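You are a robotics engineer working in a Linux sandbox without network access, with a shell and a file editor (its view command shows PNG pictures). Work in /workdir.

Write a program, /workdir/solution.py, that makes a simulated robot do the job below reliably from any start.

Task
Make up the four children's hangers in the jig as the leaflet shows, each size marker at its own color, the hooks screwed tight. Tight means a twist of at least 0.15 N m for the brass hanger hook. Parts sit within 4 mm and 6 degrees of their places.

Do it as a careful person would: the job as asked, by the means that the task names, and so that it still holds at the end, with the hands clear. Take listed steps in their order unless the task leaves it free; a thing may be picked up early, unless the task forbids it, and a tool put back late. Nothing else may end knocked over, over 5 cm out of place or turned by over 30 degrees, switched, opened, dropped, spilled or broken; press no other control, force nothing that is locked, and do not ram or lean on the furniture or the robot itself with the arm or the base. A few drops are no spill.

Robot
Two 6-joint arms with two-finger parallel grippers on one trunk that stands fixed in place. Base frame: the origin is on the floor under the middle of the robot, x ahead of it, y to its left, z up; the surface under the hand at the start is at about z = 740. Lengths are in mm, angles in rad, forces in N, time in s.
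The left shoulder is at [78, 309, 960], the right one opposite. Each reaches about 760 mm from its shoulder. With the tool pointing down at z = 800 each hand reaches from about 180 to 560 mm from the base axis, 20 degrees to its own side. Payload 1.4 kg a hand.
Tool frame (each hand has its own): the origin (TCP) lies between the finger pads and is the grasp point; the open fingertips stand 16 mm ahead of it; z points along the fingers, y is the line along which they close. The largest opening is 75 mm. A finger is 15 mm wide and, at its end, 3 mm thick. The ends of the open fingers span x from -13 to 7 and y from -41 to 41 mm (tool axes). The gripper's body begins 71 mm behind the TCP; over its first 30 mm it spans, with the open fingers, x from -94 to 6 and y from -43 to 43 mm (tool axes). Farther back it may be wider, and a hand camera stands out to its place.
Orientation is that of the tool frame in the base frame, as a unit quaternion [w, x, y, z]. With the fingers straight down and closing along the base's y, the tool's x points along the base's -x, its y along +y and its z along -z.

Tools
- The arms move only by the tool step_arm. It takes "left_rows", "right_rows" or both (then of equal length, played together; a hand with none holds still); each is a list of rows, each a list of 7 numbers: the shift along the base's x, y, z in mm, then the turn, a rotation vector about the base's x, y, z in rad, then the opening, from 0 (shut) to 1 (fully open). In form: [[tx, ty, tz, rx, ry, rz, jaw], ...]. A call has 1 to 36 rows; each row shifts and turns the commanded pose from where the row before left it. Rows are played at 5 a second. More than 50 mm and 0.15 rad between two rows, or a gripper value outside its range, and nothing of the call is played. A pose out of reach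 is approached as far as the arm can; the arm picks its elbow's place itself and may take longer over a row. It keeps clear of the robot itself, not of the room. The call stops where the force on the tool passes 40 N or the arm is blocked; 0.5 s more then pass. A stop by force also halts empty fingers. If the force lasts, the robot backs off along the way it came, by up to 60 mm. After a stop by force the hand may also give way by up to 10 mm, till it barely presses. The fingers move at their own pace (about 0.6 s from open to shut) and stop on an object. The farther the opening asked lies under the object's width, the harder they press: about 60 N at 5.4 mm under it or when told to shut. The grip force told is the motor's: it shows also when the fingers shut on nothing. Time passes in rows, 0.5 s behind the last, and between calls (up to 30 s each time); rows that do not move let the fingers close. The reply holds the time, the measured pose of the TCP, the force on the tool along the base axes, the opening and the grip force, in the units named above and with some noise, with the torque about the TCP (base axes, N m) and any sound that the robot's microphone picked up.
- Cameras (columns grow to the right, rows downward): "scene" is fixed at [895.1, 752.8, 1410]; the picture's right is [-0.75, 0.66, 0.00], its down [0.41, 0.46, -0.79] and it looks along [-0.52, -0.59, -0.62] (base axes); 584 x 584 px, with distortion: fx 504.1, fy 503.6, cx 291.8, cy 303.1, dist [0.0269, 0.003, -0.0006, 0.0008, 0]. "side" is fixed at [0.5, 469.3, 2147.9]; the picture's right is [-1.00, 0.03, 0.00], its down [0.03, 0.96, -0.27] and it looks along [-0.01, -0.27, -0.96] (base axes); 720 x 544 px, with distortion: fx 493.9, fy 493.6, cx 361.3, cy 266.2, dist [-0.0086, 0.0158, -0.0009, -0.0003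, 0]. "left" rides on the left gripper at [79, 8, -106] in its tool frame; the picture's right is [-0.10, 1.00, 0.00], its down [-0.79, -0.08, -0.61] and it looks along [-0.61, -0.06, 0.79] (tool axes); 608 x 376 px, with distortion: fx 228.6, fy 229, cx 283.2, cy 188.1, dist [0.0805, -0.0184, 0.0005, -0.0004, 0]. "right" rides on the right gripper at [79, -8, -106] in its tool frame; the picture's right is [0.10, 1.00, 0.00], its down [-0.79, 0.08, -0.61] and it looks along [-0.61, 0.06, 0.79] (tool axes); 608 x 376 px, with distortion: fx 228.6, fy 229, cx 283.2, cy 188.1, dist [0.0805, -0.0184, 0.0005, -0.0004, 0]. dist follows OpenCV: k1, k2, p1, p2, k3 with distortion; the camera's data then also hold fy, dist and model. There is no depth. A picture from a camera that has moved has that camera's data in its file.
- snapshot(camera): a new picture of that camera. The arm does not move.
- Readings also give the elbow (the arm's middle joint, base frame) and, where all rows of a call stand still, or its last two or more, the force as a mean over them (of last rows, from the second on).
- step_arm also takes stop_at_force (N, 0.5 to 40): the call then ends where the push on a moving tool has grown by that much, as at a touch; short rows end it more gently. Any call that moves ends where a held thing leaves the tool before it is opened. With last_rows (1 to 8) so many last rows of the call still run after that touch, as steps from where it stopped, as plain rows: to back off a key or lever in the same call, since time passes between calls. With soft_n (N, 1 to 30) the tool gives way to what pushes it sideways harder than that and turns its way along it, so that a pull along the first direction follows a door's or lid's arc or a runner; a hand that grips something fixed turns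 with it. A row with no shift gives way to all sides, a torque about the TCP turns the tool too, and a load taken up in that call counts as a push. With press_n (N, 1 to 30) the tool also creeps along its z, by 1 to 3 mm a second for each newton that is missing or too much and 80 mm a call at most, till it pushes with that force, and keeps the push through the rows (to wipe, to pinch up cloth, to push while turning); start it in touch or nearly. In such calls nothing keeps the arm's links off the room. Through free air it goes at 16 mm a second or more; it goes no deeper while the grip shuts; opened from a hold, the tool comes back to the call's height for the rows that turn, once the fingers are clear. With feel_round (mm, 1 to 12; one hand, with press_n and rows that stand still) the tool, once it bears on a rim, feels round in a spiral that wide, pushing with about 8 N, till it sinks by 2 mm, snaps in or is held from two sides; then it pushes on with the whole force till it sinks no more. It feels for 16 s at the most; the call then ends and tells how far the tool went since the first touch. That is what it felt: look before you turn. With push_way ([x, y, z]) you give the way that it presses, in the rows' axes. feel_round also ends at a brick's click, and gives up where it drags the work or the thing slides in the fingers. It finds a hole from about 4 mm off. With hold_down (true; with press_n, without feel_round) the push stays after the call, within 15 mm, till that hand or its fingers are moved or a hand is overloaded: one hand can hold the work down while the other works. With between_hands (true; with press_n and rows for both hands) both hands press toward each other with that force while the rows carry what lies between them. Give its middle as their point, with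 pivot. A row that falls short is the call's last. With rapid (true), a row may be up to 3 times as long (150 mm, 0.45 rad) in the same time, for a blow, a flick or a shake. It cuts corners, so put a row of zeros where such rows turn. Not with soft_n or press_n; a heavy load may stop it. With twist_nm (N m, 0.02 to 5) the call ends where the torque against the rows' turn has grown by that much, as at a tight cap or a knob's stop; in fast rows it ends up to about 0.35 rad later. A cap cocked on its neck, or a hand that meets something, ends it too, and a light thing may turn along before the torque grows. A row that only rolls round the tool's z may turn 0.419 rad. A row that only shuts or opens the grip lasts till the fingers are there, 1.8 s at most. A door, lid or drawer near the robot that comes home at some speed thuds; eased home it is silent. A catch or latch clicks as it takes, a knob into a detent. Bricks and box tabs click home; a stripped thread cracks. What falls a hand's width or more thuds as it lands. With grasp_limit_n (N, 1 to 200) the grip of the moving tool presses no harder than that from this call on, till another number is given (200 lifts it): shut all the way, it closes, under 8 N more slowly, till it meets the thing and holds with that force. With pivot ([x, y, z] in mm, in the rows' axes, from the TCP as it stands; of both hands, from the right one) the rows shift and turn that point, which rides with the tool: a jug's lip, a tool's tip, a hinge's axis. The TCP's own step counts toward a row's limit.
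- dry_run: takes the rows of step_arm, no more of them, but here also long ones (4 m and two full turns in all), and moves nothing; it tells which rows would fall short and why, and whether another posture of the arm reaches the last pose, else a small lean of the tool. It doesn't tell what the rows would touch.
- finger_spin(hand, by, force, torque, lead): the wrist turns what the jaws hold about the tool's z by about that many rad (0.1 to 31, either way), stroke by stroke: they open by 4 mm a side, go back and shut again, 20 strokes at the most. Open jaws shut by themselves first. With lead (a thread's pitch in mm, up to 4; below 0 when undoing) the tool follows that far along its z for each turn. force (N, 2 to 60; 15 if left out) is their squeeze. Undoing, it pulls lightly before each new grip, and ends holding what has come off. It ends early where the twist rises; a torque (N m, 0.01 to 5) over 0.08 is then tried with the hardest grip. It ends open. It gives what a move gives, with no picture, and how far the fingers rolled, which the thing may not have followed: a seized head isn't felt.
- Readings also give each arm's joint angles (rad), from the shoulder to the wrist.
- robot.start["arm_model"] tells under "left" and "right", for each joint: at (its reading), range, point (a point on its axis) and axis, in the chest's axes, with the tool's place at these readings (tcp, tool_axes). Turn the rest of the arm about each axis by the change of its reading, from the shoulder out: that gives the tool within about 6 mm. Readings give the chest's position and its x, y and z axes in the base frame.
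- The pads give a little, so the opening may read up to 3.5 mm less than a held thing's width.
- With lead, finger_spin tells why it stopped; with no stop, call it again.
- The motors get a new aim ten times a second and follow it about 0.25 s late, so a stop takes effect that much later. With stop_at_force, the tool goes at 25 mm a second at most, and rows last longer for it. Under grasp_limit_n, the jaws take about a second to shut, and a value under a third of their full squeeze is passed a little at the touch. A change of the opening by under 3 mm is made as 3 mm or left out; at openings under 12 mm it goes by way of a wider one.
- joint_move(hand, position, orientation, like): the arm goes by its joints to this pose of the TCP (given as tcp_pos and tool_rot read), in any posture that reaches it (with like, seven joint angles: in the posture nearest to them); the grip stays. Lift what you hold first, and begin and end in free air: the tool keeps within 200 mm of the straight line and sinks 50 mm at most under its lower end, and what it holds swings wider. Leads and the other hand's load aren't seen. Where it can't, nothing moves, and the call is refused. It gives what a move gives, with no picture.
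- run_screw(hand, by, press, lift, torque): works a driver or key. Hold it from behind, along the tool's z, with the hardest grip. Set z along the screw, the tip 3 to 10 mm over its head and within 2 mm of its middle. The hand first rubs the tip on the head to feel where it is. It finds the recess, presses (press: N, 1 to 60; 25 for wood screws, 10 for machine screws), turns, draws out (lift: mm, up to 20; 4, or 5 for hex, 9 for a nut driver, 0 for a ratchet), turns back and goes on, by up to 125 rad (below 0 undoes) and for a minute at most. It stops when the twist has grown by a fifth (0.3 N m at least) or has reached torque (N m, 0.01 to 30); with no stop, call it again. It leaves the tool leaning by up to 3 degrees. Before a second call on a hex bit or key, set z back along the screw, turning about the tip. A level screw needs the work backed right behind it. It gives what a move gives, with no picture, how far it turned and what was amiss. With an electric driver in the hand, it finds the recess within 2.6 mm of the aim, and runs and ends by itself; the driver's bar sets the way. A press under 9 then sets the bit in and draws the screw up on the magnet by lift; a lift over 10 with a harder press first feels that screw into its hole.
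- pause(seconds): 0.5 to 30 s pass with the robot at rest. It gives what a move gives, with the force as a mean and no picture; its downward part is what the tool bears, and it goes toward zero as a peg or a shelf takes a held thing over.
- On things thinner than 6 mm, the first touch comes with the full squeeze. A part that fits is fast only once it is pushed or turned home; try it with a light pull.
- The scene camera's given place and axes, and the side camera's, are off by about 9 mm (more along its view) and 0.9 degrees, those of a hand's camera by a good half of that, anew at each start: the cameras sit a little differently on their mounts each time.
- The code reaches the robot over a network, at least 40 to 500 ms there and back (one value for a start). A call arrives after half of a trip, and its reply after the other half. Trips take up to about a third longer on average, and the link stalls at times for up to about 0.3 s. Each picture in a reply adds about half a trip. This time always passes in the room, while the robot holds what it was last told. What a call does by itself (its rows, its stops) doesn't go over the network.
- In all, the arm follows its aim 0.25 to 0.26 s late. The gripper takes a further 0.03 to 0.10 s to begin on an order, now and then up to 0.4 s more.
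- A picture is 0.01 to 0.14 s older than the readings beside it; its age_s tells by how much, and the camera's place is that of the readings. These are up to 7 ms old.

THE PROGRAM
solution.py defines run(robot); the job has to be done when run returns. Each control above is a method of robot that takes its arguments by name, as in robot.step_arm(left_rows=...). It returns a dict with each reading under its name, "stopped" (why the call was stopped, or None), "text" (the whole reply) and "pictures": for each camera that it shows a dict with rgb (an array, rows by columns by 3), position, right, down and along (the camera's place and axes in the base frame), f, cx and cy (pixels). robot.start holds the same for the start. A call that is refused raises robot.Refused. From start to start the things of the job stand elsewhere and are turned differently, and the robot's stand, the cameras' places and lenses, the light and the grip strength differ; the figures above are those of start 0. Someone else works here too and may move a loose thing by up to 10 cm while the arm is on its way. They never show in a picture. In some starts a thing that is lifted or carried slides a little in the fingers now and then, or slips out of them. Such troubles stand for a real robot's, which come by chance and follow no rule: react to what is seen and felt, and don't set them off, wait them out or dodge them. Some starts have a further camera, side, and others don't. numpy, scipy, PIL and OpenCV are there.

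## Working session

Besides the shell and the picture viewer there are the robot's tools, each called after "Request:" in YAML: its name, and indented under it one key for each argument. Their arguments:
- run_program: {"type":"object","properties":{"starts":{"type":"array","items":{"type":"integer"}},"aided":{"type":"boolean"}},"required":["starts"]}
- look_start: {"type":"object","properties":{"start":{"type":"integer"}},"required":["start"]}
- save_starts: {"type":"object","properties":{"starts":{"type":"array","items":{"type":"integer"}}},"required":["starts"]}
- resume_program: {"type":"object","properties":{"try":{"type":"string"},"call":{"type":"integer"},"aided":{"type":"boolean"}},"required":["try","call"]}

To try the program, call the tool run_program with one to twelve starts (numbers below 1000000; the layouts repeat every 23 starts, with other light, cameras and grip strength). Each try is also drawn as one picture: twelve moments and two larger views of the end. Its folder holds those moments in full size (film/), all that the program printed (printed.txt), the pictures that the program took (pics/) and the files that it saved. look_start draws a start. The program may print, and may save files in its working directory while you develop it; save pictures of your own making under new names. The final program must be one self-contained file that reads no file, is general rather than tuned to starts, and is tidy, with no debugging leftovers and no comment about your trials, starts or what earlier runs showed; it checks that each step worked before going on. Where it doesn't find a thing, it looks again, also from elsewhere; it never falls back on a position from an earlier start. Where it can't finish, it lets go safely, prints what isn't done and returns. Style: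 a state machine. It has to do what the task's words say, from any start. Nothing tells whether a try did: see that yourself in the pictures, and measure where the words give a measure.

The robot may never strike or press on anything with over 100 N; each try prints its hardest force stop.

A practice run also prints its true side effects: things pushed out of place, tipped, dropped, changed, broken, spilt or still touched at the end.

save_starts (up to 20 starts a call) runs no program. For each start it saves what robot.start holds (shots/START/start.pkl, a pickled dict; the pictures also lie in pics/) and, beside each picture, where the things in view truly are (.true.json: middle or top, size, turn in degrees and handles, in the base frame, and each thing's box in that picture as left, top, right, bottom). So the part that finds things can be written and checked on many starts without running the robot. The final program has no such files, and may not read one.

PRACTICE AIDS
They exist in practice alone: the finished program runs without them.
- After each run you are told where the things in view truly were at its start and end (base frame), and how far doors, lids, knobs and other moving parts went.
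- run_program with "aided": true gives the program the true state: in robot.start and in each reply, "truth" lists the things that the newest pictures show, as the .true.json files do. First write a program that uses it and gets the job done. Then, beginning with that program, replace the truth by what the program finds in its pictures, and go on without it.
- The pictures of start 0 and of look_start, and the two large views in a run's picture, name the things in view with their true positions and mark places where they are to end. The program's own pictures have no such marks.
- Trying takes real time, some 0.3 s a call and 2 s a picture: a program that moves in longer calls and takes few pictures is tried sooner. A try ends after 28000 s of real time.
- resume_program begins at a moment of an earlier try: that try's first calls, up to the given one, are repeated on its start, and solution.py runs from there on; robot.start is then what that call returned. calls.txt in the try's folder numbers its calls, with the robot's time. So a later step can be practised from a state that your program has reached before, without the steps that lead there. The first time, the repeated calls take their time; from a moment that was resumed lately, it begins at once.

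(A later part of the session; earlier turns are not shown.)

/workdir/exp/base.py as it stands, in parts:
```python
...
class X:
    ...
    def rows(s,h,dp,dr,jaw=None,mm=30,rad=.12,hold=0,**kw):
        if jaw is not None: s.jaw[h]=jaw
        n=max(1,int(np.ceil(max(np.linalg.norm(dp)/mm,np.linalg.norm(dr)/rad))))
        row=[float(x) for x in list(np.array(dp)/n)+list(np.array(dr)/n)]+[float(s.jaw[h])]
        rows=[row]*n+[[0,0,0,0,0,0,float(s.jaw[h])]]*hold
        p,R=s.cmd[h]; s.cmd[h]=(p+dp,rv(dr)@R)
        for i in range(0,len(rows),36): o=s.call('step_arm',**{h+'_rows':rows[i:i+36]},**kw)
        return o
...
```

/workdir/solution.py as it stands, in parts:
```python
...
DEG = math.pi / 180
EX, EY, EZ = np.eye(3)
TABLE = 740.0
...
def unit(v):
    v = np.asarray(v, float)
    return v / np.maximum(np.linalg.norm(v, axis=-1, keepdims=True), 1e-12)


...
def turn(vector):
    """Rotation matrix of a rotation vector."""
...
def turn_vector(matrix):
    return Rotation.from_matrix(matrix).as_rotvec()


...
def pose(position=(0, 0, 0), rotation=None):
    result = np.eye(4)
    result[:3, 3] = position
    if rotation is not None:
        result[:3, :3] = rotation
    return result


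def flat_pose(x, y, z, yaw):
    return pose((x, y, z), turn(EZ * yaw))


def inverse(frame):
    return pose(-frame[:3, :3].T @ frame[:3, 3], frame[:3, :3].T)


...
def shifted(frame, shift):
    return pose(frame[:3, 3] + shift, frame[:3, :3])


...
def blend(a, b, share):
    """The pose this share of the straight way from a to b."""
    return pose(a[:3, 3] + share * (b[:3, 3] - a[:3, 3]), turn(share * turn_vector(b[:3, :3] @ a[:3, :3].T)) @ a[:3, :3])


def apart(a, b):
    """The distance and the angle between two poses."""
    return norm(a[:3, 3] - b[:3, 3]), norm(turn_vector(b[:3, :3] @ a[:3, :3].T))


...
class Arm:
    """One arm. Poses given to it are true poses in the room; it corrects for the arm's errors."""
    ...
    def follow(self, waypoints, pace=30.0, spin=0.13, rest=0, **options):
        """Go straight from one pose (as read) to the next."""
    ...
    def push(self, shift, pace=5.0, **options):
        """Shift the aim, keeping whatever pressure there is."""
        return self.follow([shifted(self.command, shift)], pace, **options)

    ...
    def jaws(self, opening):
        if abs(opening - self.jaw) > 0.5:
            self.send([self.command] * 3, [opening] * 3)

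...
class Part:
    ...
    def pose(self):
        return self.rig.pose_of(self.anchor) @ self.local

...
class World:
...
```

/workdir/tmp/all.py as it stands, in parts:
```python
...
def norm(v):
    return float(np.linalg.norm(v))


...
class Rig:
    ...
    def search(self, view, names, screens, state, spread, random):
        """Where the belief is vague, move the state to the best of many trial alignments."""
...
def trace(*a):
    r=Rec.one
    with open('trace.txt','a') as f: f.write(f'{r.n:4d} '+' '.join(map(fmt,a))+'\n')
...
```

```bash
cd /workdir && grep -n "slide\|drag\|stopped" runs/031_start53/trace.txt | tail -75 | cut -c1-200; cat exp/rec.py
```

```text
22:  75 slide left [33. -0.5 50. ] {jig:0.70 mat:0.68} [ 0. 0. 0. 0. 0. -0.] [ 64.1 -73.9 0. 0. 0. 15. ]
23:  85   drag 1 [-11.6 -0.7 0.8 0.8 2. 2.2] [0. 0. 2. 0. 0. 0.] [ 8.3 2.1 -1.3] [-0.3 0.6 -0.1] 23.80
24:  86   drag 2 [-15.8 -0.3 1. 0.5 3.6 1.6] [-5.2 -0.3 2.4 0.4 0.9 1. ] [ 8.3 3. -1.4] [-0.7 0.2 -0.1] 24.10
25:  87   drag 3 [-15.3 0.5 1.9 0.5 3.8 0.5] [-12.3 -0.5 2.8 0.6 2.5 1.7] [ 8.2 2.8 -1.7] [-0.6 0.1 -0.2] 24.10
26:  88   drag 4 [-10.9 2.5 2.3 0.4 2.2 -0.2] [-19.2 -0.2 3.6 0.8 4.2 2. ] [ 5.8 3.5 -1.4] [-0.7 0. -0. ] 24.00
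27:  89   drag 5 [-9.5 2.2 2.5 0.5 2.1 -0.1] [-24.1 0.9 4.7 0.9 5.2 1.8] [ 9.2 2.2 -2.5] [-0.7 0.1 -0. ] 24.00
28:  90   drag 6 [-1.9 2.9 2.8 0.6 0.7 -0.3] [-28.3 1.9 5.8 1.2 6.2 1.8] [ 4.8 2. -7.9] [-0.2 0. -0.1] 24.00
29:  91   drag 7 [-0.5 1.2 2.7 0.2 -0.1 0.8] [-29.2 3.1 7.1 1.5 6.5 1.7] [ 7.1 -0.9 -5.6] [-0.1 -0.1 -0.2] 23.80
459: 998   stopped left stopped in row 15 (left hand): the torque grew by the amount asked; the commanded pose is now the measured one
519:1189   stopped left stopped in row 14 (left hand): the torque grew by the amount asked; the commanded pose is now the measured one
582:1405   stopped left stopped in row 12 (left hand): the torque grew by the amount asked; the commanded pose is now the measured one
649:1620   stopped left stopped in row 10 (left hand): the torque grew by the amount asked; the commanded pose is now the measured one
664:1676 slide left [ 33. -29.2 58.6] {jig:0.54 mat:0.69} [ 0. 0. 0. 0. 0. -0.] [-42.7 83.1 0. 0. 0. -14.5]
665:1681   drag 1 [ 4.4 1. 0.4 0.2 -0.7 -0.4] [0. 0. 2. 0. 0. 0.] [-15.6 -1. 8.1] [ 0.3 -0.4 0.5] 24.00
666:1682   stopped left stopped in row 3 (left hand): the force on the tool passed its limit at 40 N (the readings are from after the stop); the commanded pose is now the measured one
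675:1724 slide left [-33. -29.2 58.6] {jig:0.59 rack:0.97} [-0. 0. 0. 0. 0. -0.] [-41.6 79. 0. 0. 0. -14.1]
676:1730   drag 1 [ 4.3 1.7 0.9 0.5 -1.1 -0.1] [0. 0. 2. 0. 0. 0.] [-21.4 1.2 15.2] [ 0.4 -0.3 0.4] 24.00
677:1731   drag 2 [ 3.2 2. 0.7 0.2 -0.8 0.6] [ 1.9 0.8 2.4 0.2 -0.5 -0. ] [-6.7 -0.6 4.7] [ 0.2 -0. 0. ] 23.80
678:1732   drag 3 [ 3.1 2.3 1.5 0.3 -0.4 1.2] [ 3.4 1.7 2.7 0.3 -0.9 0.2] [-19.1 -1.6 10.8] [ 0.6 -0.4 0.2] 23.80
679:1733   drag 4 [ 4.1 2.9 1.8 0.6 -0.6 1.6] [ 4.8 2.7 3.4 0.4 -1.1 0.8] [-20.9 -1.1 15.5] [ 0.7 -0.4 0.3] 24.00
680:1734   drag 5 [ 3.1 3.5 1.6 0.3 -0.6 1.3] [ 6.6 4. 4.2 0.7 -1.3 1.5] [-19.5 -0.1 12.3] [ 0.6 -0.4 -0. ] 23.80
681:1735   drag 6 [ 1.1 2.5 1.5 0.1 -0.3 1.2] [ 8. 5.6 4.9 0.8 -1.6 2.1] [-15. -2.2 7.1] [ 0.7 -0.3 -0.1] 23.80
682:1736   drag 7 [ 4.4 3.3 1.6 0.3 -0.8 0.7] [ 8.4 6.7 5.6 0.9 -1.8 2.6] [-19.7 -1.8 10.8] [ 0.7 -0.5 0. ] 24.00
683:1737   drag 8 [ 1.3 2.5 1.7 0.6 -0.8 0.5] [10.4 8.2 6.3 1. -2.1 2.9] [-14.4 -3.3 6.4] [ 0.7 -0.3 -0. ] 24.00
684:1738   drag 9 [ 1.7 2.4 1.4 0.4 -0.5 0.4] [11. 9.3 7. 1.3 -2.5 3.2] [-13.9 -3.1 6.2] [ 0.8 -0.3 0.1] 24.00
685:1739   drag 10 [ 2.5 2.1 1.8 0.2 -0.8 -0.1] [11.7 10.4 7.7 1.5 -2.7 3.4] [-19.1 -2.8 8.8] [ 0.8 -0.6 0.1] 24.00
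686:1740   drag 11 [ 2. 1.3 1.5 0.5 -0.7 -0.1] [12.9 11.4 8.5 1.6 -3.1 3.3] [-16.1 -4.9 7. ] [ 0.8 -0.6 0.1] 24.00
687:1741   drag 12 [ 1.7 0.4 1.6 0.3 -0.7 -0.3] [13.8 11.9 9.1 1.8 -3.4 3.3] [-15.8 -5.6 6.7] [ 0.7 -0.4 0.3] 24.00
688:1742   drag 13 [ 0.6 -0.2 1.3 0. -0.4 -0.2] [14.6 12.1 9.9 2. -3.7 3.2] [-12.2 -4.3 3.3] [ 0.6 -0.3 -0. ] 23.80


import glob, os, pickle, time, traceback
np.set_printoptions(suppress=True,precision=1,linewidth=400)
def show(a,b): return difference(a,b)/[1,1,1,DEG,DEG,DEG]
def show_in(tool,a,b): return np.r_[tool[:3,:3].T@(b[:3,3]-a[:3,3]),tool[:3,:3].T@turn_vector(b[:3,:3]@a[:3,:3].T)/DEG]
TRACE=[]
def fmt(x):
    if isinstance(x,(float,np.floating)): return '%.2f'%x
    if isinstance(x,dict): return '{'+' '.join(f'{k}:{fmt(v)}' for k,v in x.items())+'}'
    if isinstance(x,(list,tuple)): return '('+' '.join(map(fmt,x))+')'
    return ' '.join(str(x).split()) if isinstance(x,np.ndarray) else str(x)
def trace(*a):
    r=Rec.one
    with open('trace.txt','a') as f: f.write(f'{r.n:4d} '+' '.join(map(fmt,a))+'\n')
class Rec:
    one=None
    def __init__(s,robot):
        Rec.one=s; s.r=robot; s.start=robot.start; s.Refused=robot.Refused; s.n=0; s.t=robot.start.get('t',0); s.log=[]; s.keep(robot.start,'start',{})
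    def keep(s,o,name,kw):
        s.log.append(dict(o,call=name,kw=kw,n=s.n,pictures={c:{k:v for k,v in p.items() if k!='rgb'} for c,p in (o.get('pictures') or {}).items()}))
    def __getattr__(s,name):
        def f(**kw):
            s.n+=1; o=getattr(s.r,name)(**kw); s.keep(o,name,kw); s.last=o; s.t=o.get('t',s.t)
            for line in o.get('text','').split('\n'):
                if any(w in line.lower() for w in ('sound','heard','thud','click','crack')): trace('SOUND',line[:200])
            return o
        return f
    def save(s): pickle.dump(s.log,open('log.pkl','wb'))
def dump(job,name):
    w=job.world; r=job.robot; ix=lambda p: w.parts.index(p) if p in w.parts else None
    os.makedirs('st',exist_ok=True)
    pickle.dump(dict(rig={k:q for k,q in vars(w.rig).items() if k!='shapes'},world={k:q for k,q in vars(w).items() if k not in('rig','arms','parts','keep_out')},
      keep_out=[(s.low,s.high,p) for s,p in w.keep_out],state=name,resume=job.resume.__name__,part=ix(job.part),
      job={k:q for k,q in vars(job).items() if k not in('robot','world','left','right','resume','part')},
      parts=[{k:q for k,q in vars(p).items() if k not in('shape','rig')} for p in w.parts],n=r.n,number=next(View.numbers),
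      arms={h:dict({k:q for k,q in vars(a).items() if k not in('robot','world','rig','held')},held=ix(a.held)) for h,a in w.arms.items()}),open(f'st/{r.n:04d}_{name}.pkl','wb'))
def restore(job,f):
    w=job.world; s=pickle.load(open(f,'rb')); vars(w.rig).update(s['rig']); w.rig.shapes={n:SHAPES[n] for n in w.rig.fixtures}; vars(w).update(s['world'])
    w.keep_out=[(Shape([box(*np.c_[a,b].ravel(),None,200)]),p) for a,b,p in s['keep_out']]
    for d in s['parts']:
        p=Part('ring',w.rig,'mat',np.eye(4),0); vars(p).update(d,shape=SHAPES[d['kind']]); w.parts.append(p)
    for h,d in s['arms'].items(): vars(w.arms[h]).update(d); w.arms[h].held=None if d['held'] is None else w.parts[d['held']]
    vars(job).update(s['job']); job.resume=getattr(job,s['resume']); job.part=None if s['part'] is None else w.parts[s['part']]
    View.numbers=itertools.count(s['number']+1); job.robot.n=s['n']
    return getattr(job,s['state'])
def wrap_states(job,until):
    def wrapped(name,f):
        def g(self):
            if name not in('survey','choose'): dump(self,name)
            trace('STATE',name,round(self.robot.t),'cpu',round(time.process_time()))
            if until(self,name): return None
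            try: return f(self)
            except (Setback,self.robot.Refused) as e: trace('SETBACK',e,[fr.name for fr in traceback.extract_tb(e.__traceback__)][2:]); raise
            except Exception: trace('CRASH',traceback.format_exc()); print('CRASH'); raise
        g.__name__=name; return g
    for name in ('survey','place_jig','choose','seek','fetch','make_room','align','pass_on','mount','screw','check','inspect','put_jig_back','recover','finish'):
        setattr(Job,name,wrapped(name,getattr(Job,name)))
def run(robot):
    robot=Rec(robot); wrap_states(None,UNTIL); job=Job(robot); state=job.survey
    try:
        if robot.t>0: state=restore(job,RESUME)
        state=BEFORE(job) or state; job.run(state); job.report()
    except Exception: trace(traceback.format_exc()); traceback.print_exc(limit=-2)
    finally: robot.save(); trace('END',round(robot.t),'cpu',round(time.process_time()))
UNTIL=lambda job,name: job.attempts['setbacks']>12
BEFORE=lambda job: None
RESUME=None

def set_home(job,run):
    import re
    l=[l for l in open(f'/workdir/runs/{run}/trace.txt') if 'jig at' in l][0]
    x,y,a=map(float,re.search(r'\[(.*?)\]',l).group(1).split()); job.world.jig_home=flat_pose(x,y,TABLE,a*DEG)
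```

```bash
cd /workdir && cat > tmp/k11.py <<'E'
import glob,re,numpy as np
for d in sorted(glob.glob('/workdir/runs/0[23]*')):
    try: T=open(d+'/trace.txt').read().split('\n')
    except: continue
    on=False; cur=None; rows=[]
    def flush():
        if cur and rows:
            R=np.array(rows); F=np.linalg.norm(R[:,13:16],axis=1)
            print(d[14:],cur,'n',len(R),'Fmax %.0f at %d'%(F.max(),F.argmax()),'Fmed %.0f'%np.median(F),'Fz %.0f..%.0f'%(R[:,15].min(),R[:,15].max()),'lead %.0f'%np.linalg.norm(R[:,7:10],axis=1).max(),'leadz %.0f..%.0f'%(R[:,9].min(),R[:,9].max()))
    for l in T:
        if 'STATE put_jig_back' in l: on=True
        if not on: continue
        m=re.search(r'slide (\w+) \[(.*?)\].*\[(.*?)\]$',l)
        if m: flush(); rows=[]; v=np.array(m[3].split(),float); cur='%s %s %dmm %d'%(m[1][0],np.array(m[2].split(),float).round(),np.hypot(*v[:2]),v[5])
        if ' drag ' in l:
            n=re.findall(r'-?\d+\.?\d*(?:e-?\d+)?',l.split('drag')[1]); rows.append([float(x) for x in n])
    flush()
E
python3 tmp/k11.py
```

```text
028_start12 r [33. 29. 59.] 37mm 52 n 27 Fmax 9 at 6 Fmed 6 Fz -2..4 lead 3 leadz -1..2
029_start25 l [-99.  29.  59.] 63mm -48 n 25 Fmax 15 at 7 Fmed 8 Fz -2..11 lead 22 leadz 1..2
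030_start24 r [-33. -29.  59.] 73mm 75 n 38 Fmax 20 at 35 Fmed 7 Fz -2..13 lead 27 leadz -23..2
030_start28 l [-33.  41.  59.] 44mm 37 n 19 Fmax 23 at 3 Fmed 8 Fz -2..15 lead 19 leadz 2..5
030_start29 l [-33. -29.  59.] 74mm 0 n 11 Fmax 29 at 4 Fmed 21 Fz 5..16 lead 13 leadz 2..9
030_start32 l [33. 29. 59.] 51mm -43 n 22 Fmax 15 at 12 Fmed 10 Fz 4..11 lead 11 leadz 0..2
030_start33 l [ 33. -29.  59.] 13mm -44 n 23 Fmax 11 at 4 Fmed 7 Fz -5..10 lead 9 leadz -2..2
030_start33 r [33. 29. 59.] 9mm -33 n 17 Fmax 6 at 2 Fmed 3 Fz -2..1 lead 17 leadz -1..2
030_start34 l [ 33. -29.  59.] 59mm -40 n 21 Fmax 15 at 1 Fmed 10 Fz -3..9 lead 19 leadz 2..3
030_start34 l [ 99. -29.  59.] 47mm -23 n 12 Fmax 12 at 6 Fmed 11 Fz -1..4 lead 23 leadz -1..2
030_start36 l [33. 29. 59.] 42mm -61 n 31 Fmax 18 at 3 Fmed 5 Fz -3..13 lead 24 leadz -0..3
030_start39 l [33. 29. 59.] 25mm -75 n 38 Fmax 20 at 2 Fmed 5 Fz -4..12 lead 9 leadz 2..4
031_start46 l [ 33. -29.  59.] 101mm 0 n 15 Fmax 30 at 2 Fmed 22 Fz 7..17 lead 16 leadz 2..9
031_start48 l [-99.  29.  59.] 62mm -48 n 25 Fmax 10 at 10 Fmed 9 Fz -2..6 lead 20 leadz 1..3
031_start53 l [ 33. -29.  59.] 93mm -14 n 1 Fmax 18 at 0 Fmed 18 Fz 8..8 lead 2 leadz 2..2
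031_start53 l [-33. -29.  59.] 89mm -14 n 13 Fmax 26 at 0 Fmed 18 Fz 3..16 lead 21 leadz 2..10
031_start54 l [33. 29. 59.] 34mm 8 n 9 Fmax 17 at 7 Fmed 14 Fz -2..6 lead 30 leadz 2..2
031_start57 l [ 33. -29.  59.] 57mm -40 n 21 Fmax 15 at 14 Fmed 10 Fz -3..9 lead 16 leadz 2..4
031_start57 r [99. 29. 59.] 52mm -30 n 16 Fmax 17 at 15 Fmed 10 Fz 2..4 lead 39 leadz 1..4
031_start58 r [-33.  29.  59.] 35mm 50 n 26 Fmax 9 at 21 Fmed 4 Fz -3..4 lead 3 leadz 1..2
031_start61 l [ 33. -29.  59.] 99mm 38 n 19 Fmax 17 at 0 Fmed 13 Fz -3..9 lead 21 leadz 2..9
031_start62 l [-33.  29.  59.] 25mm -74 n 38 Fmax 10 at 26 Fmed 7 Fz -1..9 lead 14 leadz -5..2
031_start63 l [-33. -29.  59.] 41mm 0 n 6 Fmax 21 at 4 Fmed 18 Fz 4..11 lead 16 leadz 2..5
031_start66 l [-33. -29.  59.] 43mm -37 n 19 Fmax 17 at 1 Fmed 9 Fz -1..11 lead 20 leadz 2..3
```

```bash
cd /workdir && cat > exp/slide_exp.py <<'E'

def trace(*a): pass
np.set_printoptions(suppress=True,precision=1,linewidth=400)
def run(robot):
    world=World(); arm=Arm(robot,'left',world); Arm(robot,'right',world); arm.jaw=0.0
    start,goal=flat_pose(449,174,TABLE,68*DEG),flat_pose(545,110,TABLE,4*DEG)
    local=inverse(start)@arm.read
    print('local',local[:3,3],'joints',arm.joints.round(2).tolist(),arm.force,arm.opening,'reach',norm(arm.read[:3,3]-np.array([78,309,960])))
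    length, angle = apart(start, goal)
    count, lead = math.ceil(max(length / 14, angle / (4 * DEG)) * 2), np.r_[0, 0, 2.0, 0, 0, 0]
    for step in range(1, min(STEPS,count + 10)):
        wanted = blend(start, goal, min(1.0, step / count)) @ local
        try:
            arm.follow([pose(wanted[:3, 3] + lead[:3], turn(lead[3:]) @ wanted[:3, :3])], PACE, SPIN, rest=1)
        except Bump:
            print('BUMP',step,arm.force)
            if not GO_ON: break
        behind = np.r_[wanted[:3, 3] - arm.read[:3, 3], turn_vector(wanted[:3, :3] @ arm.read[:3, :3].T)]
        print(step, behind / [1, 1, 1, DEG, DEG, DEG], lead / [1, 1, 1, DEG, DEG, DEG], arm.force, (arm.joints/DEG).round())
        if step >= count and norm(behind[:2]) < 6 and abs(behind[5]) < 3 * DEG:
            break
        lead += 0.45 * behind
        lead *= np.repeat([min(1.0, 90 / norm(lead[:3])), min(1.0, 0.7 / norm(lead[3:]))], 3)
E
(cat src/*.py exp/slide_exp.py; echo "PACE,SPIN,STEPS,GO_ON=6.0,0.13,10,True") > solution.py
```

```text
(no output)
```

Request:
resume_program:
  try: "032_start119"
  call: 1585

```text
start 119: the program ran to its end; ended at 2813 s after 9 calls; force stops 8, the hardest at 51 N; side effects: hanger jig is still touched; picture: runs/033_start119/film.png
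truly, at the start (base frame, mm): hanger jig middle [549.0, 104.0, 771.0], turned 4.0 degrees; hanger body middle [520.0, 523.0, 795.0], turned -1.0 degrees; cedar ring middle [468.0, -24.0, 752.0], turned 57.0 degrees; pink size marker middle [423.0, -179.0, 756.0], turned 23.0 degrees; hanger body middle [520.0, 483.0, 795.0], turned -1.0 degrees; cedar ring middle [559.0, -166.0, 752.0], turned 13.0 degrees; yellow size marker middle [517.0, -53.0, 756.0], turned -92.0 degrees; hanger body middle [519.0, 443.0, 795.0], turned -1.0 degrees; cedar ring middle [401.0, -127.0, 750.0], turned -59.0 degrees; green size marker middle [499.0, -280.0, 756.0], turned 150.0 degrees; hanger body middle [518.0, 403.0, 795.0], turned -1.0 degrees; cedar ring middle [442.0, -249.0, 752.0], turned 88.0 degrees; blue size marker middle [457.0, -131.0, 756.0], turned -44.0 degrees; brass hanger hook middle [638.0, -46.0, 748.0], turned -139.0 degrees; brass hanger hook middle [617.0, -155.0, 751.0], turned 38.0 degrees; brass hanger hook middle [588.0, -220.0, 753.0], turned -99.0 degrees
truly, at the end (base frame, mm): hanger jig middle [466.0, 166.0, 771.0], turned 56.0 degrees; hanger body middle [521.0, 247.0, 803.0], turned -34.0 degrees; cedar ring middle [521.0, 248.0, 823.0], turned -89.0 degrees; pink size marker middle [411.0, 83.0, 835.0], turned -1.0 degrees; hanger body middle [484.0, 193.0, 803.0], turned -34.0 degrees; cedar ring middle [448.0, 139.0, 822.0], turned -83.0 degrees; yellow size marker middle [447.0, 138.0, 835.0], turned 161.0 degrees; hanger body middle [448.0, 138.0, 803.0], turned -33.0 degrees; cedar ring middle [411.0, 83.0, 822.0], turned -75.0 degrees; green size marker middle [485.0, 193.0, 835.0], turned 161.0 degrees; hanger body middle [411.0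, 83.0, 803.0], turned -33.0 degrees; cedar ring middle [484.0, 193.0, 822.0], turned 97.0 degrees; blue size marker middle [521.0, 248.0, 835.0], turned 113.0 degrees; brass hanger hook middle [522.0, 247.0, 883.0], turned 147.0 degrees; brass hanger hook middle [411.0, 83.0, 883.0], turned 145.0 degrees; brass hanger hook middle [448.0, 138.0, 883.0], turned -33.0 degrees
local [-36.9  45.5  58.5] joints [0.43, 0.33, 2.7, -0.84, 1.62, 0.02] [ 0.4  1.4 -0.2] 23.9 reach 385.3207624823765
1 [ 1.9 -0.8 -0.2  0.1 -0.5 -1.5] [0. 0. 2. 0. 0. 0.] [-5.5 -2.2 -0.8] [ 24.  19. 154. -47.  91.   1.]
2 [ 3.5 -1.   0.3  0.6 -1.2 -1.4] [ 0.9 -0.4  1.9  0.1 -0.2 -0.7] [-16.2   1.6  11.9] [ 22.  19. 154. -47.  88.  -1.]
BUMP 3 [-8.8  1.1  8.4]
3 [ 6.1 -1.3  0.6  1.2 -1.8 -1.8] [ 2.5 -0.8  2.   0.4 -0.8 -1.3] [-8.8  1.1  8.4] [ 21.  19. 154. -46.  85.  -2.]
BUMP 4 [ 4.3 -3.3  0.3]
4 [ 5.3 -1.5  0.2  1.  -1.3 -3.6] [ 5.2 -1.4  2.3  0.9 -1.6 -2.1] [ 4.3 -3.3  0.3] [ 21.  19. 153. -46.  85.  -2.]
BUMP 5 [ 8.4 -2.6 -1.5]
5 [ 2.7 -3.9  0.5  0.1 -0.8 -2.3] [ 7.6 -2.1  2.4  1.3 -2.2 -3.8] [ 8.4 -2.6 -1.5] [ 19.  19. 152. -45.  82.  -6.]
BUMP 6 [ 8.1 -2.5 -1.2]
6 [ 0.2 -4.3  1.1 -0.2 -0.6 -1.5] [ 8.8 -3.8  2.6  1.4 -2.5 -4.8] [ 8.1 -2.5 -1.2] [ 18.  20. 151. -44.  79.  -9.]
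BUMP 7 [ 5.8 -2.8  0.4]
7 [-1.3 -3.8  1.3 -0.4 -0.9 -1. ] [ 8.9 -5.7  3.1  1.3 -2.8 -5.5] [ 5.8 -2.8  0.4] [ 17.  21. 149. -42.  76. -11.]
BUMP 8 [-7.3  3.   8.8]
8 [ 1.  -2.1  2.3  0.5 -1.7 -0.1] [ 8.3 -7.5  3.7  1.2 -3.2 -5.9] [-7.3  3.   8.8] [ 15.  21. 148. -40.  72. -13.]
BUMP 9 [ 2.1 -1.2  0.9]
9 [ 0.9 -2.1  1.6  0.4 -1.5 -1.5] [ 8.8 -8.4  4.7  1.4 -4.  -6. ] [ 2.1 -1.2  0.9] [ 15.  22. 147. -40.  71. -14.]
```

```bash
cd /workdir && (cat src/*.py exp/slide_exp.py; echo "PACE,SPIN,STEPS,GO_ON=1.0,0.005,50,True") > solution.py
```

```text
(no output)
```

Request:
resume_program:
  try: "032_start119"
  call: 1585

```text
start 119: the program ran to its end; ended at 3174 s after 68 calls; force stops 36, the hardest at 46 N; side effects: hanger body2 is still touched; picture: runs/034_start119/film.png
truly, at the start (base frame, mm): hanger jig middle [549.0, 104.0, 771.0], turned 4.0 degrees; hanger body middle [520.0, 523.0, 795.0], turned -1.0 degrees; cedar ring middle [468.0, -24.0, 752.0], turned 57.0 degrees; pink size marker middle [423.0, -179.0, 756.0], turned 23.0 degrees; hanger body middle [520.0, 483.0, 795.0], turned -1.0 degrees; cedar ring middle [559.0, -166.0, 752.0], turned 13.0 degrees; yellow size marker middle [517.0, -53.0, 756.0], turned -92.0 degrees; hanger body middle [519.0, 443.0, 795.0], turned -1.0 degrees; cedar ring middle [401.0, -127.0, 750.0], turned -59.0 degrees; green size marker middle [499.0, -280.0, 756.0], turned 150.0 degrees; hanger body middle [518.0, 403.0, 795.0], turned -1.0 degrees; cedar ring middle [442.0, -249.0, 752.0], turned 88.0 degrees; blue size marker middle [457.0, -131.0, 756.0], turned -44.0 degrees; brass hanger hook middle [638.0, -46.0, 748.0], turned -139.0 degrees; brass hanger hook middle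 [617.0, -155.0, 751.0], turned 38.0 degrees; brass hanger hook middle [588.0, -220.0, 753.0], turned -99.0 degrees
truly, at the end (base frame, mm): hanger jig middle [461.0, 177.0, 771.0], turned 57.0 degrees; hanger body middle [516.0, 261.0, 803.0], turned -33.0 degrees; cedar ring middle [516.0, 261.0, 822.0], turned -88.0 degrees; pink size marker middle [407.0, 94.0, 835.0], turned -1.0 degrees; hanger body middle [496.0, 194.0, 805.0], turned -34.0 degrees; cedar ring middle [465.0, 136.0, 830.0], turned -82.0 degrees; yellow size marker middle [464.0, 136.0, 842.0], turned 162.0 degrees; hanger body middle [465.0, 136.0, 810.0], turned -33.0 degrees; cedar ring middle [407.0, 94.0, 822.0], turned -75.0 degrees; green size marker middle [501.0, 192.0, 837.0], turned 162.0 degrees; hanger body middle [407.0, 94.0, 803.0], turned -33.0 degrees; cedar ring middle [498.0, 192.0, 824.0], turned 97.0 degrees; blue size marker middle [515.0, 261.0, 835.0], turned 114.0 degrees; brass hanger hook middle [516.0, 261.0, 883.0], turned 148.0 degrees; brass hanger hook middle [407.0, 95.0, 883.0], turned 146.0 degrees; brass hanger hook middle [465.0, 135.0, 890.0], turned -51.0 degrees
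7  -6.1   4.4   3.4 -32.3 -23.5] [-9.2 -0.9 10.6] [  7.  30. 118.  13.  48. -32.]
BUMP 26 [-7.8 -0.7  8.2]
26 [ 67.   -8.6  -1.1  -3.9 -27.2 -15.4] [ 89.7  -7.1   3.5   1.7 -33.  -22.7] [-7.8 -0.7  8.2] [  7.  31. 115.  18.  48. -34.]
BUMP 27 [-9.3  0.   8.9]
27 [ 69.1 -10.3  -1.7  -4.8 -28.  -15.2] [ 89.6  -8.2   2.2  -0.1 -33.6 -21.9] [-9.3  0.   8.9] [  6.  33. 112.  22.  47. -37.]
BUMP 28 [-8.6 -1.   7. ]
28 [ 71.8 -12.9  -2.7  -5.7 -28.4 -15.7] [ 89.5  -9.5   1.1  -1.6 -34.  -21.2] [-8.6 -1.   7. ] [  6.  34. 109.  26.  47. -39.]
BUMP 29 [-8.2  0.8  8.4]
29 [ 74.6 -16.2  -4.   -6.8 -29.  -15. ] [ 89.3 -11.2  -0.1  -3.1 -34.2 -20.7] [-8.2  0.8  8.4] [  6.  36. 106.  32.  46. -44.]
BUMP 30 [-6.7  0.7 14.5]
30 [ 78.6 -21.9  -6.9  -8.3 -30.1 -12.1] [ 89.  -13.4  -1.4  -4.5 -34.5 -20. ] [-6.7  0.7 14.5] [  5.  39.  99.  41.  45. -51.]
BUMP 31 [-6.7 -1.2  9.2]
31 [ 81.5 -26.1 -11.6 -10.2 -31.4 -11.6] [ 88.4 -16.6  -3.2  -6.  -35.  -18.6] [-6.7 -1.2  9.2] [  5.  41.  94.  49.  46. -55.]
BUMP 32 [-0.6  4.1 21.6]
32 [ 86.7 -30.1 -18.6 -11.5 -31.2  -9.3] [ 87.6 -19.8  -5.9  -7.6 -35.4 -17.1] [-0.6  4.1 21.6] [  5.  43.  89.  56.  46. -61.]
BUMP 33 [-1.3  1.8  3.5]
33 [ 90.8 -33.1 -22.2 -10.2 -26.4  -1.5] [ 86.5 -22.8  -9.7  -9.3 -35.8 -15.4] [-1.3  1.8  3.5] [  4.  43.  89.  61.  45. -73.]
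BUMP 34 [1.6 4.9 6.2]
34 [ 85.3 -29.8 -22.5  -4.2 -22.2  -0.6] [ 85.4 -25.3 -13.2 -10.7 -36.6 -12.4] [1.6 4.9 6.2] [  2.  42.  92.  57.  39. -77.]
BUMP 35 [-0.7  4.5  4.5]
35 [ 87.2 -29.4 -22.8  -3.4 -22.6  -1.1] [ 84.5 -26.4 -16.  -10.1 -37.5 -10.2] [-0.7  4.5  4.5] [  2.  42.  92.  57.  38. -77.]
BUMP 36 [0.8 5.8 5.4]
36 [ 87.7 -29.3 -23.3  -3.1 -22.7  -2.2] [ 84.  -26.9 -17.8  -9.3 -38.1  -8.5] [0.8 5.8 5.4] [  2.  41.  94.  55.  38. -75.]
BUMP 37 [0.5 4.9 5.4]
37 [ 88.6 -30.1 -22.9  -2.9 -22.6  -3.6] [ 83.6 -27.2 -19.2  -8.5 -38.4  -7.6] [0.5 4.9 5.4] [  2.  40.  96.  53.  38. -73.]
BUMP 38 [1.6 5.8 6.3]
38 [ 89.3 -30.2 -22.6  -3.3 -22.7  -4.7] [ 83.4 -27.5 -19.9  -7.8 -38.6  -7.3] [1.6 5.8 6.3] [  2.  39.  97.  51.  39. -71.]
BUMP 39 [1.1 4.8 6.1]
39 [ 90.  -31.2 -22.   -3.6 -22.4  -5.4] [ 83.2 -27.7 -20.2  -7.4 -38.7  -7.5] [1.1 4.8 6.1] [  2.  39.  98.  49.  39. -70.]
BUMP 40 [-1.9  4.1  4.6]
40 [ 92.3 -31.2 -22.4  -3.9 -23.1  -6. ] [ 83.1 -28.  -20.2  -7.1 -38.7  -7.9] [-1.9  4.1  4.6] [  2.  38.  99.  49.  39. -69.]
BUMP 41 [-1.1  0.8  2.8]
41 [ 95.8 -29.1 -22.4  -3.7 -24.4  -6.4] [ 83.1 -28.  -20.2  -7.  -38.6  -8.3] [-1.1  0.8  2.8] [  2.  38.  99.  49.  39. -68.]
```

```bash
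cd /workdir; head -24 runs/034_start119/printed.txt | cut -c1-150; cat > exp/slide_exp2.py <<'E'

def trace(*a): pass
np.set_printoptions(suppress=True,precision=1,linewidth=400)
def run(robot):
    world=World(); arm=Arm(robot,'left',world); Arm(robot,'right',world); arm.jaw=0.0
    arm.jaws(42.0)
    out=unit(arm.read[:3,2]*(1,1,0))
    arm.follow([shifted(arm.command,EZ*15-out*15)],4.0,rest=1)
    for k in range(8):
        try: arm.push(np.array([1.0,0,0])*2,1.0,rest=1)
        except Bump: print('BUMP')
        print(k,arm.command[:3,3]-arm.read[:3,3],arm.force,arm.moment.round(2).tolist(),(arm.joints/DEG).round(1))
E
cat src/*.py exp/slide_exp2.py > solution.py
```

```text
local [-36.9  45.5  58.5] joints [0.43, 0.33, 2.7, -0.84, 1.62, 0.02] [ 0.4  1.4 -0.2] 23.9 reach 385.3207624823765
1 [ 2.2 -1.4 -0.2  0.  -0.6 -1.3] [0. 0. 2. 0. 0. 0.] [-5.8 -3.  -1. ] [ 23.  18. 155. -47.  91.   0.]
2 [ 3.8 -1.3  0.4  0.6 -1.2 -1.6] [ 1.  -0.6  1.9  0.  -0.3 -0.6] [-19.6   4.6  16.4] [ 22.  18. 154. -46.  88.  -1.]
BUMP 3 [-9.   1.6  9.4]
3 [ 6.7 -1.7  0.6  1.  -1.5 -2.7] [ 2.7 -1.2  2.1  0.3 -0.8 -1.3] [-9.   1.6  9.4] [ 22.  18. 154. -46.  87.  -1.]
BUMP 4 [-8.3  1.4  9.1]
4 [ 9.2 -1.6  0.7  1.2 -1.9 -3.9] [ 5.8 -2.   2.4  0.7 -1.5 -2.5] [-8.3  1.4  9.1] [ 21.  18. 154. -46.  85.  -2.]
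BUMP 5 [-8.9  0.9  7.5]
5 [11.7 -1.7  0.7  1.7 -2.  -5.4] [ 9.9 -2.7  2.7  1.3 -2.3 -4.3] [-8.9  0.9  7.5] [ 21.  19. 154. -46.  84.  -2.]
BUMP 6 [-8.1  2.2  8.4]
6 [14.1 -1.6  0.8  1.9 -2.7 -6.5] [15.1 -3.5  3.   2.  -3.2 -6.7] [-8.1  2.2  8.4] [ 20.  18. 153. -45.  83.  -2.]
BUMP 7 [-7.9  1.7  8.9]
7 [16.7 -1.4  1.   2.1 -3.3 -7.7] [21.5 -4.2  3.3  2.9 -4.4 -9.6] [-7.9  1.7  8.9] [ 19.  18. 153. -43.  81.  -3.]
BUMP 8 [-7.2  1.4  9.4]
8 [19.5 -0.5  1.   2.3 -4.6 -8.2] [ 29.   -4.8   3.8   3.8  -5.9 -13.1] [-7.2  1.4  9.4] [ 19.  18. 152. -41.  79.  -4.]
BUMP 9 [-7.8  1.1  8. ]
9 [22.4 -1.   1.3  2.7 -5.1 -9.9] [ 37.8  -5.    4.2   4.9  -8.  -16.8] [-7.8  1.1  8. ] [ 18.  18. 151. -41.  78.  -4.]
BUMP 10 [-6.8  1.4  9.5]
10 [ 25.4  -0.5   1.6   3.6  -5.8 -10.7] [ 47.9  -5.5   4.8   6.1 -10.3 -21.2] [-6.8  1.4  9.5] [ 17.  19. 151. -41.  76.  -4.]
BUMP 11 [-6.7  1.9  9.2]
11 [ 28.2  -0.1   1.6   3.9  -6.6 -11.8] [ 59.3  -5.7   5.6   7.7 -12.9 -26. ] [-6.7  1.9  9.2] [ 16.  19. 151. -40.  74.  -5.]
BUMP 12 [-6.6  2.3  8.4]
12 [ 31.1   0.1   1.8   4.6  -7.6 -12.4] [ 72.   -5.7   6.3   9.5 -15.9 -31.4] [-6.6  2.3  8.4] [ 15.  19. 150. -38.  72.  -5.]
BUMP 13 [-5.5  1.3  7.8]
```

Request:
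resume_program:
  try: "032_start119"
  call: 1585

```text
start 119: the program ran to its end; ended at 2816 s after 10 calls; force stops 0; side effects: none; picture: runs/035_start119/film.png
truly, at the start (base frame, mm): hanger jig middle [549.0, 104.0, 771.0], turned 4.0 degrees; hanger body middle [520.0, 523.0, 795.0], turned -1.0 degrees; cedar ring middle [468.0, -24.0, 752.0], turned 57.0 degrees; pink size marker middle [423.0, -179.0, 756.0], turned 23.0 degrees; hanger body middle [520.0, 483.0, 795.0], turned -1.0 degrees; cedar ring middle [559.0, -166.0, 752.0], turned 13.0 degrees; yellow size marker middle [517.0, -53.0, 756.0], turned -92.0 degrees; hanger body middle [519.0, 443.0, 795.0], turned -1.0 degrees; cedar ring middle [401.0, -127.0, 750.0], turned -59.0 degrees; green size marker middle [499.0, -280.0, 756.0], turned 150.0 degrees; hanger body middle [518.0, 403.0, 795.0], turned -1.0 degrees; cedar ring middle [442.0, -249.0, 752.0], turned 88.0 degrees; blue size marker middle [457.0, -131.0, 756.0], turned -44.0 degrees; brass hanger hook middle [638.0, -46.0, 748.0], turned -139.0 degrees; brass hanger hook middle [617.0, -155.0, 751.0], turned 38.0 degrees; brass hanger hook middle [588.0, -220.0, 753.0], turned -99.0 degrees
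truly, at the end (base frame, mm): hanger jig middle [442.0, 175.0, 771.0], turned 71.0 degrees; hanger body middle [475.0, 268.0, 803.0], turned -19.0 degrees; cedar ring middle [475.0, 269.0, 822.0], turned -74.0 degrees; pink size marker middle [410.0, 81.0, 835.0], turned 14.0 degrees; hanger body middle [453.0, 206.0, 803.0], turned -19.0 degrees; cedar ring middle [432.0, 144.0, 822.0], turned -69.0 degrees; yellow size marker middle [431.0, 144.0, 835.0], turned 175.0 degrees; hanger body middle [431.0, 144.0, 803.0], turned -20.0 degrees; cedar ring middle [409.0, 81.0, 822.0], turned -61.0 degrees; green size marker middle [453.0, 207.0, 835.0], turned 176.0 degrees; hanger body middle [409.0, 82.0, 803.0], turned -19.0 degrees; cedar ring middle [453.0, 206.0, 822.0], turned 112.0 degrees; blue size marker middle [474.0, 269.0, 835.0], turned 128.0 degrees; brass hanger hook middle [475.0, 268.0, 883.0], turned 162.0 degrees; brass hanger hook middle [409.0, 82.0, 883.0], turned 160.0 degrees; brass hanger hook middle [432.0, 144.0, 883.0], turned -19.0 degrees
0 [-0.6 -0.3 -0.8] [-0.6  1.2  0.9] [-0.02, -0.05, 0.01] [ 24.4  12.  157.4 -44.3  93.    1.4]
1 [-0.5  0.1 -0.8] [-0.9  0.3  0.8] [-0.03, -0.03, -0.01] [ 24.4  12.3 157.  -44.3  93.    1.4]
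2 [-0.8 -0.4 -0.8] [-0.4  0.2 -0.3] [0.01, -0.01, -0.03] [ 24.   12.5 156.6 -43.9  92.8   1.3]
3 [-0.4 -0.3  0.1] [-0.6 -0.1  0.7] [-0.02, -0.03, 0.01] [ 23.9  12.9 156.2 -43.9  92.7   1.3]
4 [-0.  -0.3 -0.6] [-0.4  0.2  1.2] [0.0, 0.01, 0.0] [ 23.8  13.  155.9 -43.8  92.6   1.2]
5 [-0.  -0.5 -0.4] [-0.9  0.6  0.3] [0.0, -0.02, 0.04] [ 23.6  13.3 155.4 -43.4  92.4   1. ]
6 [-0.3 -0.2 -1.4] [-1.4  0.5  0.6] [-0.01, -0.04, 0.02] [ 23.4  13.5 154.9 -43.3  92.4   1. ]
7 [-0.3 -0.6 -0.7] [-1.8  0.3  0.5] [0.01, 0.0, 0.03] [ 23.1  13.8 154.5 -43.1  92.1   0.8]
```

```bash
cd /workdir; cat > exp/slide_exp.py <<'E'

def trace(*a): pass
np.set_printoptions(suppress=True,precision=1,linewidth=400)
def run(robot):
    world=World(); arm=Arm(robot,'left',world); Arm(robot,'right',world); arm.jaw=0.0
    start,goal=flat_pose(442,175,TABLE,71*DEG),flat_pose(545,110,TABLE,4*DEG)
    local=inverse(start)@arm.read
    length, angle = apart(start, goal)
    count, lead, step = math.ceil(max(length / 14, angle / (4 * DEG)) * 3), np.r_[0, 0, 2.0, 0, 0, 0], 1
    for k in range(2 * count + 10):
        wanted = blend(start, goal, min(1.0, step / count)) @ local
        try:
            arm.follow([pose(wanted[:3, 3] + lead[:3], turn(lead[3:]) @ wanted[:3, :3])], 6.0, rest=1)
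        except Bump:
            print('BUMP',step,arm.force)
            break
        behind = np.r_[wanted[:3, 3] - arm.read[:3, 3], turn_vector(wanted[:3, :3] @ arm.read[:3, :3].T)]
        if k<22 or k%4==0: print(step, behind / [1, 1, 1, DEG, DEG, DEG], lead / [1, 1, 1, DEG, DEG, DEG], arm.force)
        if step >= count and norm(behind[:2]) < 6 and abs(behind[5]) < 3 * DEG:
            break
        lead[2] += 0.25 * max(0.0, arm.force[2] - 2)
        if arm.force[2] < 8:
            step, lead = step + 1, lead + 0.45 * behind
        lead *= np.repeat([min(1.0, 90 / norm(lead[:3])), min(1.0, 0.7 / norm(lead[3:]))], 3)
E
cat src/*.py exp/slide_exp.py > solution.py
```

```text
(no output)
```

Request:
resume_program:
  try: "032_start119"
  call: 1585

```text
start 119: the program ran to its end; ended at 2864 s after 62 calls; force stops 0; side effects: hanger jig is still touched; picture: runs/036_start119/film.png
truly, at the start (base frame, mm): hanger jig middle [549.0, 104.0, 771.0], turned 4.0 degrees; hanger body middle [520.0, 523.0, 795.0], turned -1.0 degrees; cedar ring middle [468.0, -24.0, 752.0], turned 57.0 degrees; pink size marker middle [423.0, -179.0, 756.0], turned 23.0 degrees; hanger body middle [520.0, 483.0, 795.0], turned -1.0 degrees; cedar ring middle [559.0, -166.0, 752.0], turned 13.0 degrees; yellow size marker middle [517.0, -53.0, 756.0], turned -92.0 degrees; hanger body middle [519.0, 443.0, 795.0], turned -1.0 degrees; cedar ring middle [401.0, -127.0, 750.0], turned -59.0 degrees; green size marker middle [499.0, -280.0, 756.0], turned 150.0 degrees; hanger body middle [518.0, 403.0, 795.0], turned -1.0 degrees; cedar ring middle [442.0, -249.0, 752.0], turned 88.0 degrees; blue size marker middle [457.0, -131.0, 756.0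], turned -44.0 degrees; brass hanger hook middle [638.0, -46.0, 748.0], turned -139.0 degrees; brass hanger hook middle [617.0, -155.0, 751.0], turned 38.0 degrees; brass hanger hook middle [588.0, -220.0, 753.0], turned -99.0 degrees
truly, at the end (base frame, mm): hanger jig middle [544.0, 119.0, 771.0], turned 11.0 degrees; hanger body middle [641.0, 138.0, 803.0], turned -79.0 degrees; cedar ring middle [641.0, 139.0, 822.0], turned -134.0 degrees; pink size marker middle [446.0, 100.0, 835.0], turned -46.0 degrees; hanger body middle [576.0, 126.0, 803.0], turned -79.0 degrees; cedar ring middle [512.0, 113.0, 822.0], turned -128.0 degrees; yellow size marker middle [511.0, 113.0, 835.0], turned 116.0 degrees; hanger body middle [511.0, 113.0, 803.0], turned -79.0 degrees; cedar ring middle [446.0, 100.0, 822.0], turned -121.0 degrees; green size marker middle [577.0, 126.0, 835.0], turned 117.0 degrees; hanger body middle [446.0, 100.0, 803.0], turned -79.0 degrees; cedar ring middle [576.0, 126.0, 822.0], turned 52.0 degrees; blue size marker middle [641.0, 139.0, 835.0], turned 68.0 degrees; brass hanger hook middle [641.0, 139.0, 883.0], turned 102.0 degrees; brass hanger hook middle [446.0, 101.0, 883.0], turned 100.0 degrees; brass hanger hook middle [511.0, 113.0, 883.0], turned -78.0 degrees
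-1.4 -0.6  0.3 -1.6 -1.1] [ 1.8 -1.   6.6  0.2 -0.4 -1.1] [-4.9 -3.  -0.5]
4 [ 4.7 -1.3  0.2  0.6 -2.  -1.4] [ 3.5 -1.7  6.3  0.3 -1.2 -1.6] [-16.8   3.2  14.2]
4 [ 4.8 -1.4 -0.5  0.5 -2.  -1.3] [ 3.5 -1.7  9.3  0.3 -1.2 -1.6] [-4.7 -4.1 -2.1]
5 [ 5.7 -1.5  0.   0.8 -2.2 -1.3] [ 5.6 -2.3  9.1  0.6 -2.1 -2.2] [-20.1   4.7  16.5]
5 [ 5.8 -1.8 -0.9  0.5 -2.5 -1.1] [ 5.6 -2.3 12.7  0.6 -2.1 -2.2] [-6.4 -2.8 -2. ]
6 [ 6.4 -2.  -0.4  0.6 -2.3 -1. ] [ 8.3 -3.2 12.3  0.8 -3.2 -2.7] [-17.5   4.8  13. ]
6 [ 6.3 -1.7 -1.3  0.4 -2.4 -0.9] [ 8.3 -3.2 15.1  0.8 -3.2 -2.7] [-7.1 -1.3 -1.3]
7 [ 4.4 -2.1 -0.4  0.3 -1.9 -0.8] [11.1 -3.9 14.5  1.  -4.3 -3.1] [-12.7   2.3   9.2]
7 [ 4.2 -2.2 -0.7  0.2 -1.9 -0.9] [11.1 -3.9 16.3  1.  -4.3 -3.1] [-11.9   0.9   5.2]
8 [ 3.1 -2.2 -0.4 -0.1 -1.5 -0.6] [13.  -4.9 16.8  1.1 -5.1 -3.5] [-14.3   1.7   9.8]
8 [ 3.1 -1.7 -1.4 -0.2 -1.3 -0.4] [13.  -4.9 18.7  1.1 -5.1 -3.5] [-7.3 -0.9 -0.7]
9 [ 2.8 -2.9 -0.8 -0.8 -1.2 -0.6] [14.3 -5.6 18.1  1.  -5.7 -3.7] [-13.5   2.5   6.9]
10 [ 2.1 -1.8 -1.  -0.6 -0.8 -0.4] [15.6 -6.9 19.   0.6 -6.3 -4. ] [-15.6   4.1   9.4]
10 [ 1.8 -1.8 -1.5 -0.6 -0.7 -0.3] [15.6 -6.9 20.8  0.6 -6.3 -4. ] [-10.5   1.9   2.6]
11 [ 1.6 -2.3 -1.3 -0.4 -0.6 -0.4] [16.4 -7.8 20.3  0.4 -6.6 -4.1] [-12.1   1.9   4.8]
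12 [ 0.6 -1.8 -1.1 -0.3 -0.4 -0.5] [17.1 -8.8 20.4  0.2 -6.9 -4.3] [-15.7   6.8   9.9]
12 [ 0.2 -1.9 -1.9 -0.4 -0.4 -0.3] [17.1 -8.8 22.4  0.2 -6.9 -4.3] [-9.2  4.1  1.3]
13 [ 0.5 -2.2 -1.3 -0.6 -0.4 -0.7] [17.3 -9.7 21.5 -0.  -7.  -4.4] [-11.5   5.5   5.3]
14 [-0.8 -2.2 -1.7 -0.5 -0.2 -0.4] [ 17.5 -10.6  21.8  -0.3  -7.2  -4.7] [-8.3  5.8  4.5]
17 [-1.8 -1.3 -2.  -0.4  0.2 -0.4] [ 15.8 -13.2  20.8  -1.   -7.3  -5.4] [-8.   5.4  2. ]
21 [-1.6  0.2 -2.  -0.   0.3 -0.4] [ 11.8 -14.5  18.3  -1.5  -6.8  -6. ] [-6.8  6.4  2.8]
25 [ 0.4  1.2 -1.6  0.2 -0.3  0.1] [  9.3 -13.5  15.2  -1.5  -6.2  -6.2] [-12.9   8.    9. ]
28 [ 1.1  1.5 -2.2 -0.2 -0.4  0.4] [ 10.1 -12.1  15.2  -1.2  -6.5  -6. ] [-7.7  4.4  3.2]
32 [ 1.3  1.6 -2.3  0.2 -0.1  0.7] [12.4 -9.3 14.  -0.8 -7.1 -5.2] [-6.4  1.5  1.9]
35 [ 2.7  2.  -2.2  0.6 -0.6  0.4] [15.5 -7.  12.7 -0.2 -7.7 -4.3] [-13.    5.4   3.9]
38 [ 4.9  1.4 -2.3  0.5 -1.4  0.3] [19.7 -4.5 13.4  0.4 -8.8 -3.8] [-9.3  3.   3.8]
42 [-1.5  0.2 -3.2 -0.2  0.6  0.5] [22.8 -2.2 10.7  0.8 -9.3 -3.3] [-9.2  2.4  3.2]
46 [ 3.  -0.6 -2.6 -0.1 -1.3 -0.1] [23.5 -2.5  8.5  0.4 -9.4 -3.3] [-10.3   1.5   4.9]
50 [ 1.   0.1 -2.7 -0.  -0.2 -0.1] [ 27.2  -2.7   6.8   0.5 -10.8  -3.4] [-11.6   4.1   7.8]
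```

```bash
cd /workdir && sed -e "s/if 'STATE put_jig_back' in l: on=True/on = 'STATE survey' in l or (on and 'STATE choose' not in l)/" tmp/k11.py > tmp/k12.py && python3 tmp/k12.py | tail -32
```

```text
030_start24 l [-33.  -0.  50.] 75mm -75 n 19 Fmax 8 at 6 Fmed 4 Fz -7..2 lead 22 leadz 2..6
030_start26 l [-33.  -0.  50.] 37mm 0 n 10 Fmax 16 at 8 Fmed 13 Fz -0..7 lead 49 leadz 1..2
030_start27 l [-33.   0.  50.] 131mm 67 n 17 Fmax 13 at 15 Fmed 8 Fz -12..-0 lead 30 leadz 2..9
030_start28 l [33.  0. 50.] 46mm -37 n 10 Fmax 7 at 2 Fmed 6 Fz -5..0 lead 14 leadz 1..2
030_start29 l [-33.  -0.  50.] 76mm 0 n 14 Fmax 13 at 9 Fmed 12 Fz -13..4 lead 55 leadz 2..10
030_start31 l [-33.   0.  50.] 153mm 75 n 20 Fmax 15 at 18 Fmed 8 Fz -15..1 lead 23 leadz 2..8
030_start32 l [-33.   0.  50.] 60mm 45 n 12 Fmax 10 at 7 Fmed 6 Fz -8..-0 lead 19 leadz 2..7
030_start33 l [-33.  -0.  50.] 21mm 75 n 19 Fmax 7 at 7 Fmed 4 Fz -7..-0 lead 7 leadz 2..3
030_start34 l [33. -0. 50.] 127mm 67 n 17 Fmax 9 at 14 Fmed 7 Fz -6..-0 lead 11 leadz 2..4
030_start36 l [-33.   0.  50.] 52mm 60 n 16 Fmax 8 at 15 Fmed 6 Fz -7..0 lead 19 leadz 2..4
030_start39 l [-33.   0.  50.] 25mm 75 n 19 Fmax 8 at 16 Fmed 4 Fz -5..0 lead 9 leadz 2..4
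031_start46 l [-33.  -0.  50.] 102mm 0 n 16 Fmax 15 at 12 Fmed 12 Fz -14..6 lead 60 leadz 2..15
031_start48 l [-33.   0.  50.] 80mm 60 n 16 Fmax 7 at 11 Fmed 6 Fz -6..0 lead 12 leadz 1..2
031_start53 l [33. -0. 50.] 97mm 15 n 7 Fmax 10 at 4 Fmed 9 Fz -8..-1 lead 30 leadz 2..7
031_start54 l [-33.   0.  50.] 43mm -7 n 5 Fmax 11 at 3 Fmed 8 Fz -4..1 lead 21 leadz 2..3
031_start57 l [33. -0. 50.] 126mm 67 n 17 Fmax 9 at 14 Fmed 7 Fz -8..0 lead 13 leadz 1..2
031_start58 l [33.  0. 50.] 39mm -52 n 14 Fmax 9 at 10 Fmed 6 Fz -7..-2 lead 7 leadz 1..2
031_start61 l [-33.  -0.  50.] 101mm -37 n 10 Fmax 10 at 9 Fmed 8 Fz -10..-1 lead 25 leadz 1..3
031_start62 l [-33.   0.  50.] 26mm 75 n 19 Fmax 7 at 11 Fmed 4 Fz -7..1 lead 11 leadz 1..4
031_start63 l [33. -0. 50.] 50mm 0 n 8 Fmax 12 at 7 Fmed 10 Fz -3..4 lead 45 leadz 2..8
031_start66 l [33. -0. 50.] 48mm 37 n 10 Fmax 9 at 8 Fmed 6 Fz -5..0 lead 14 leadz 2..4
```

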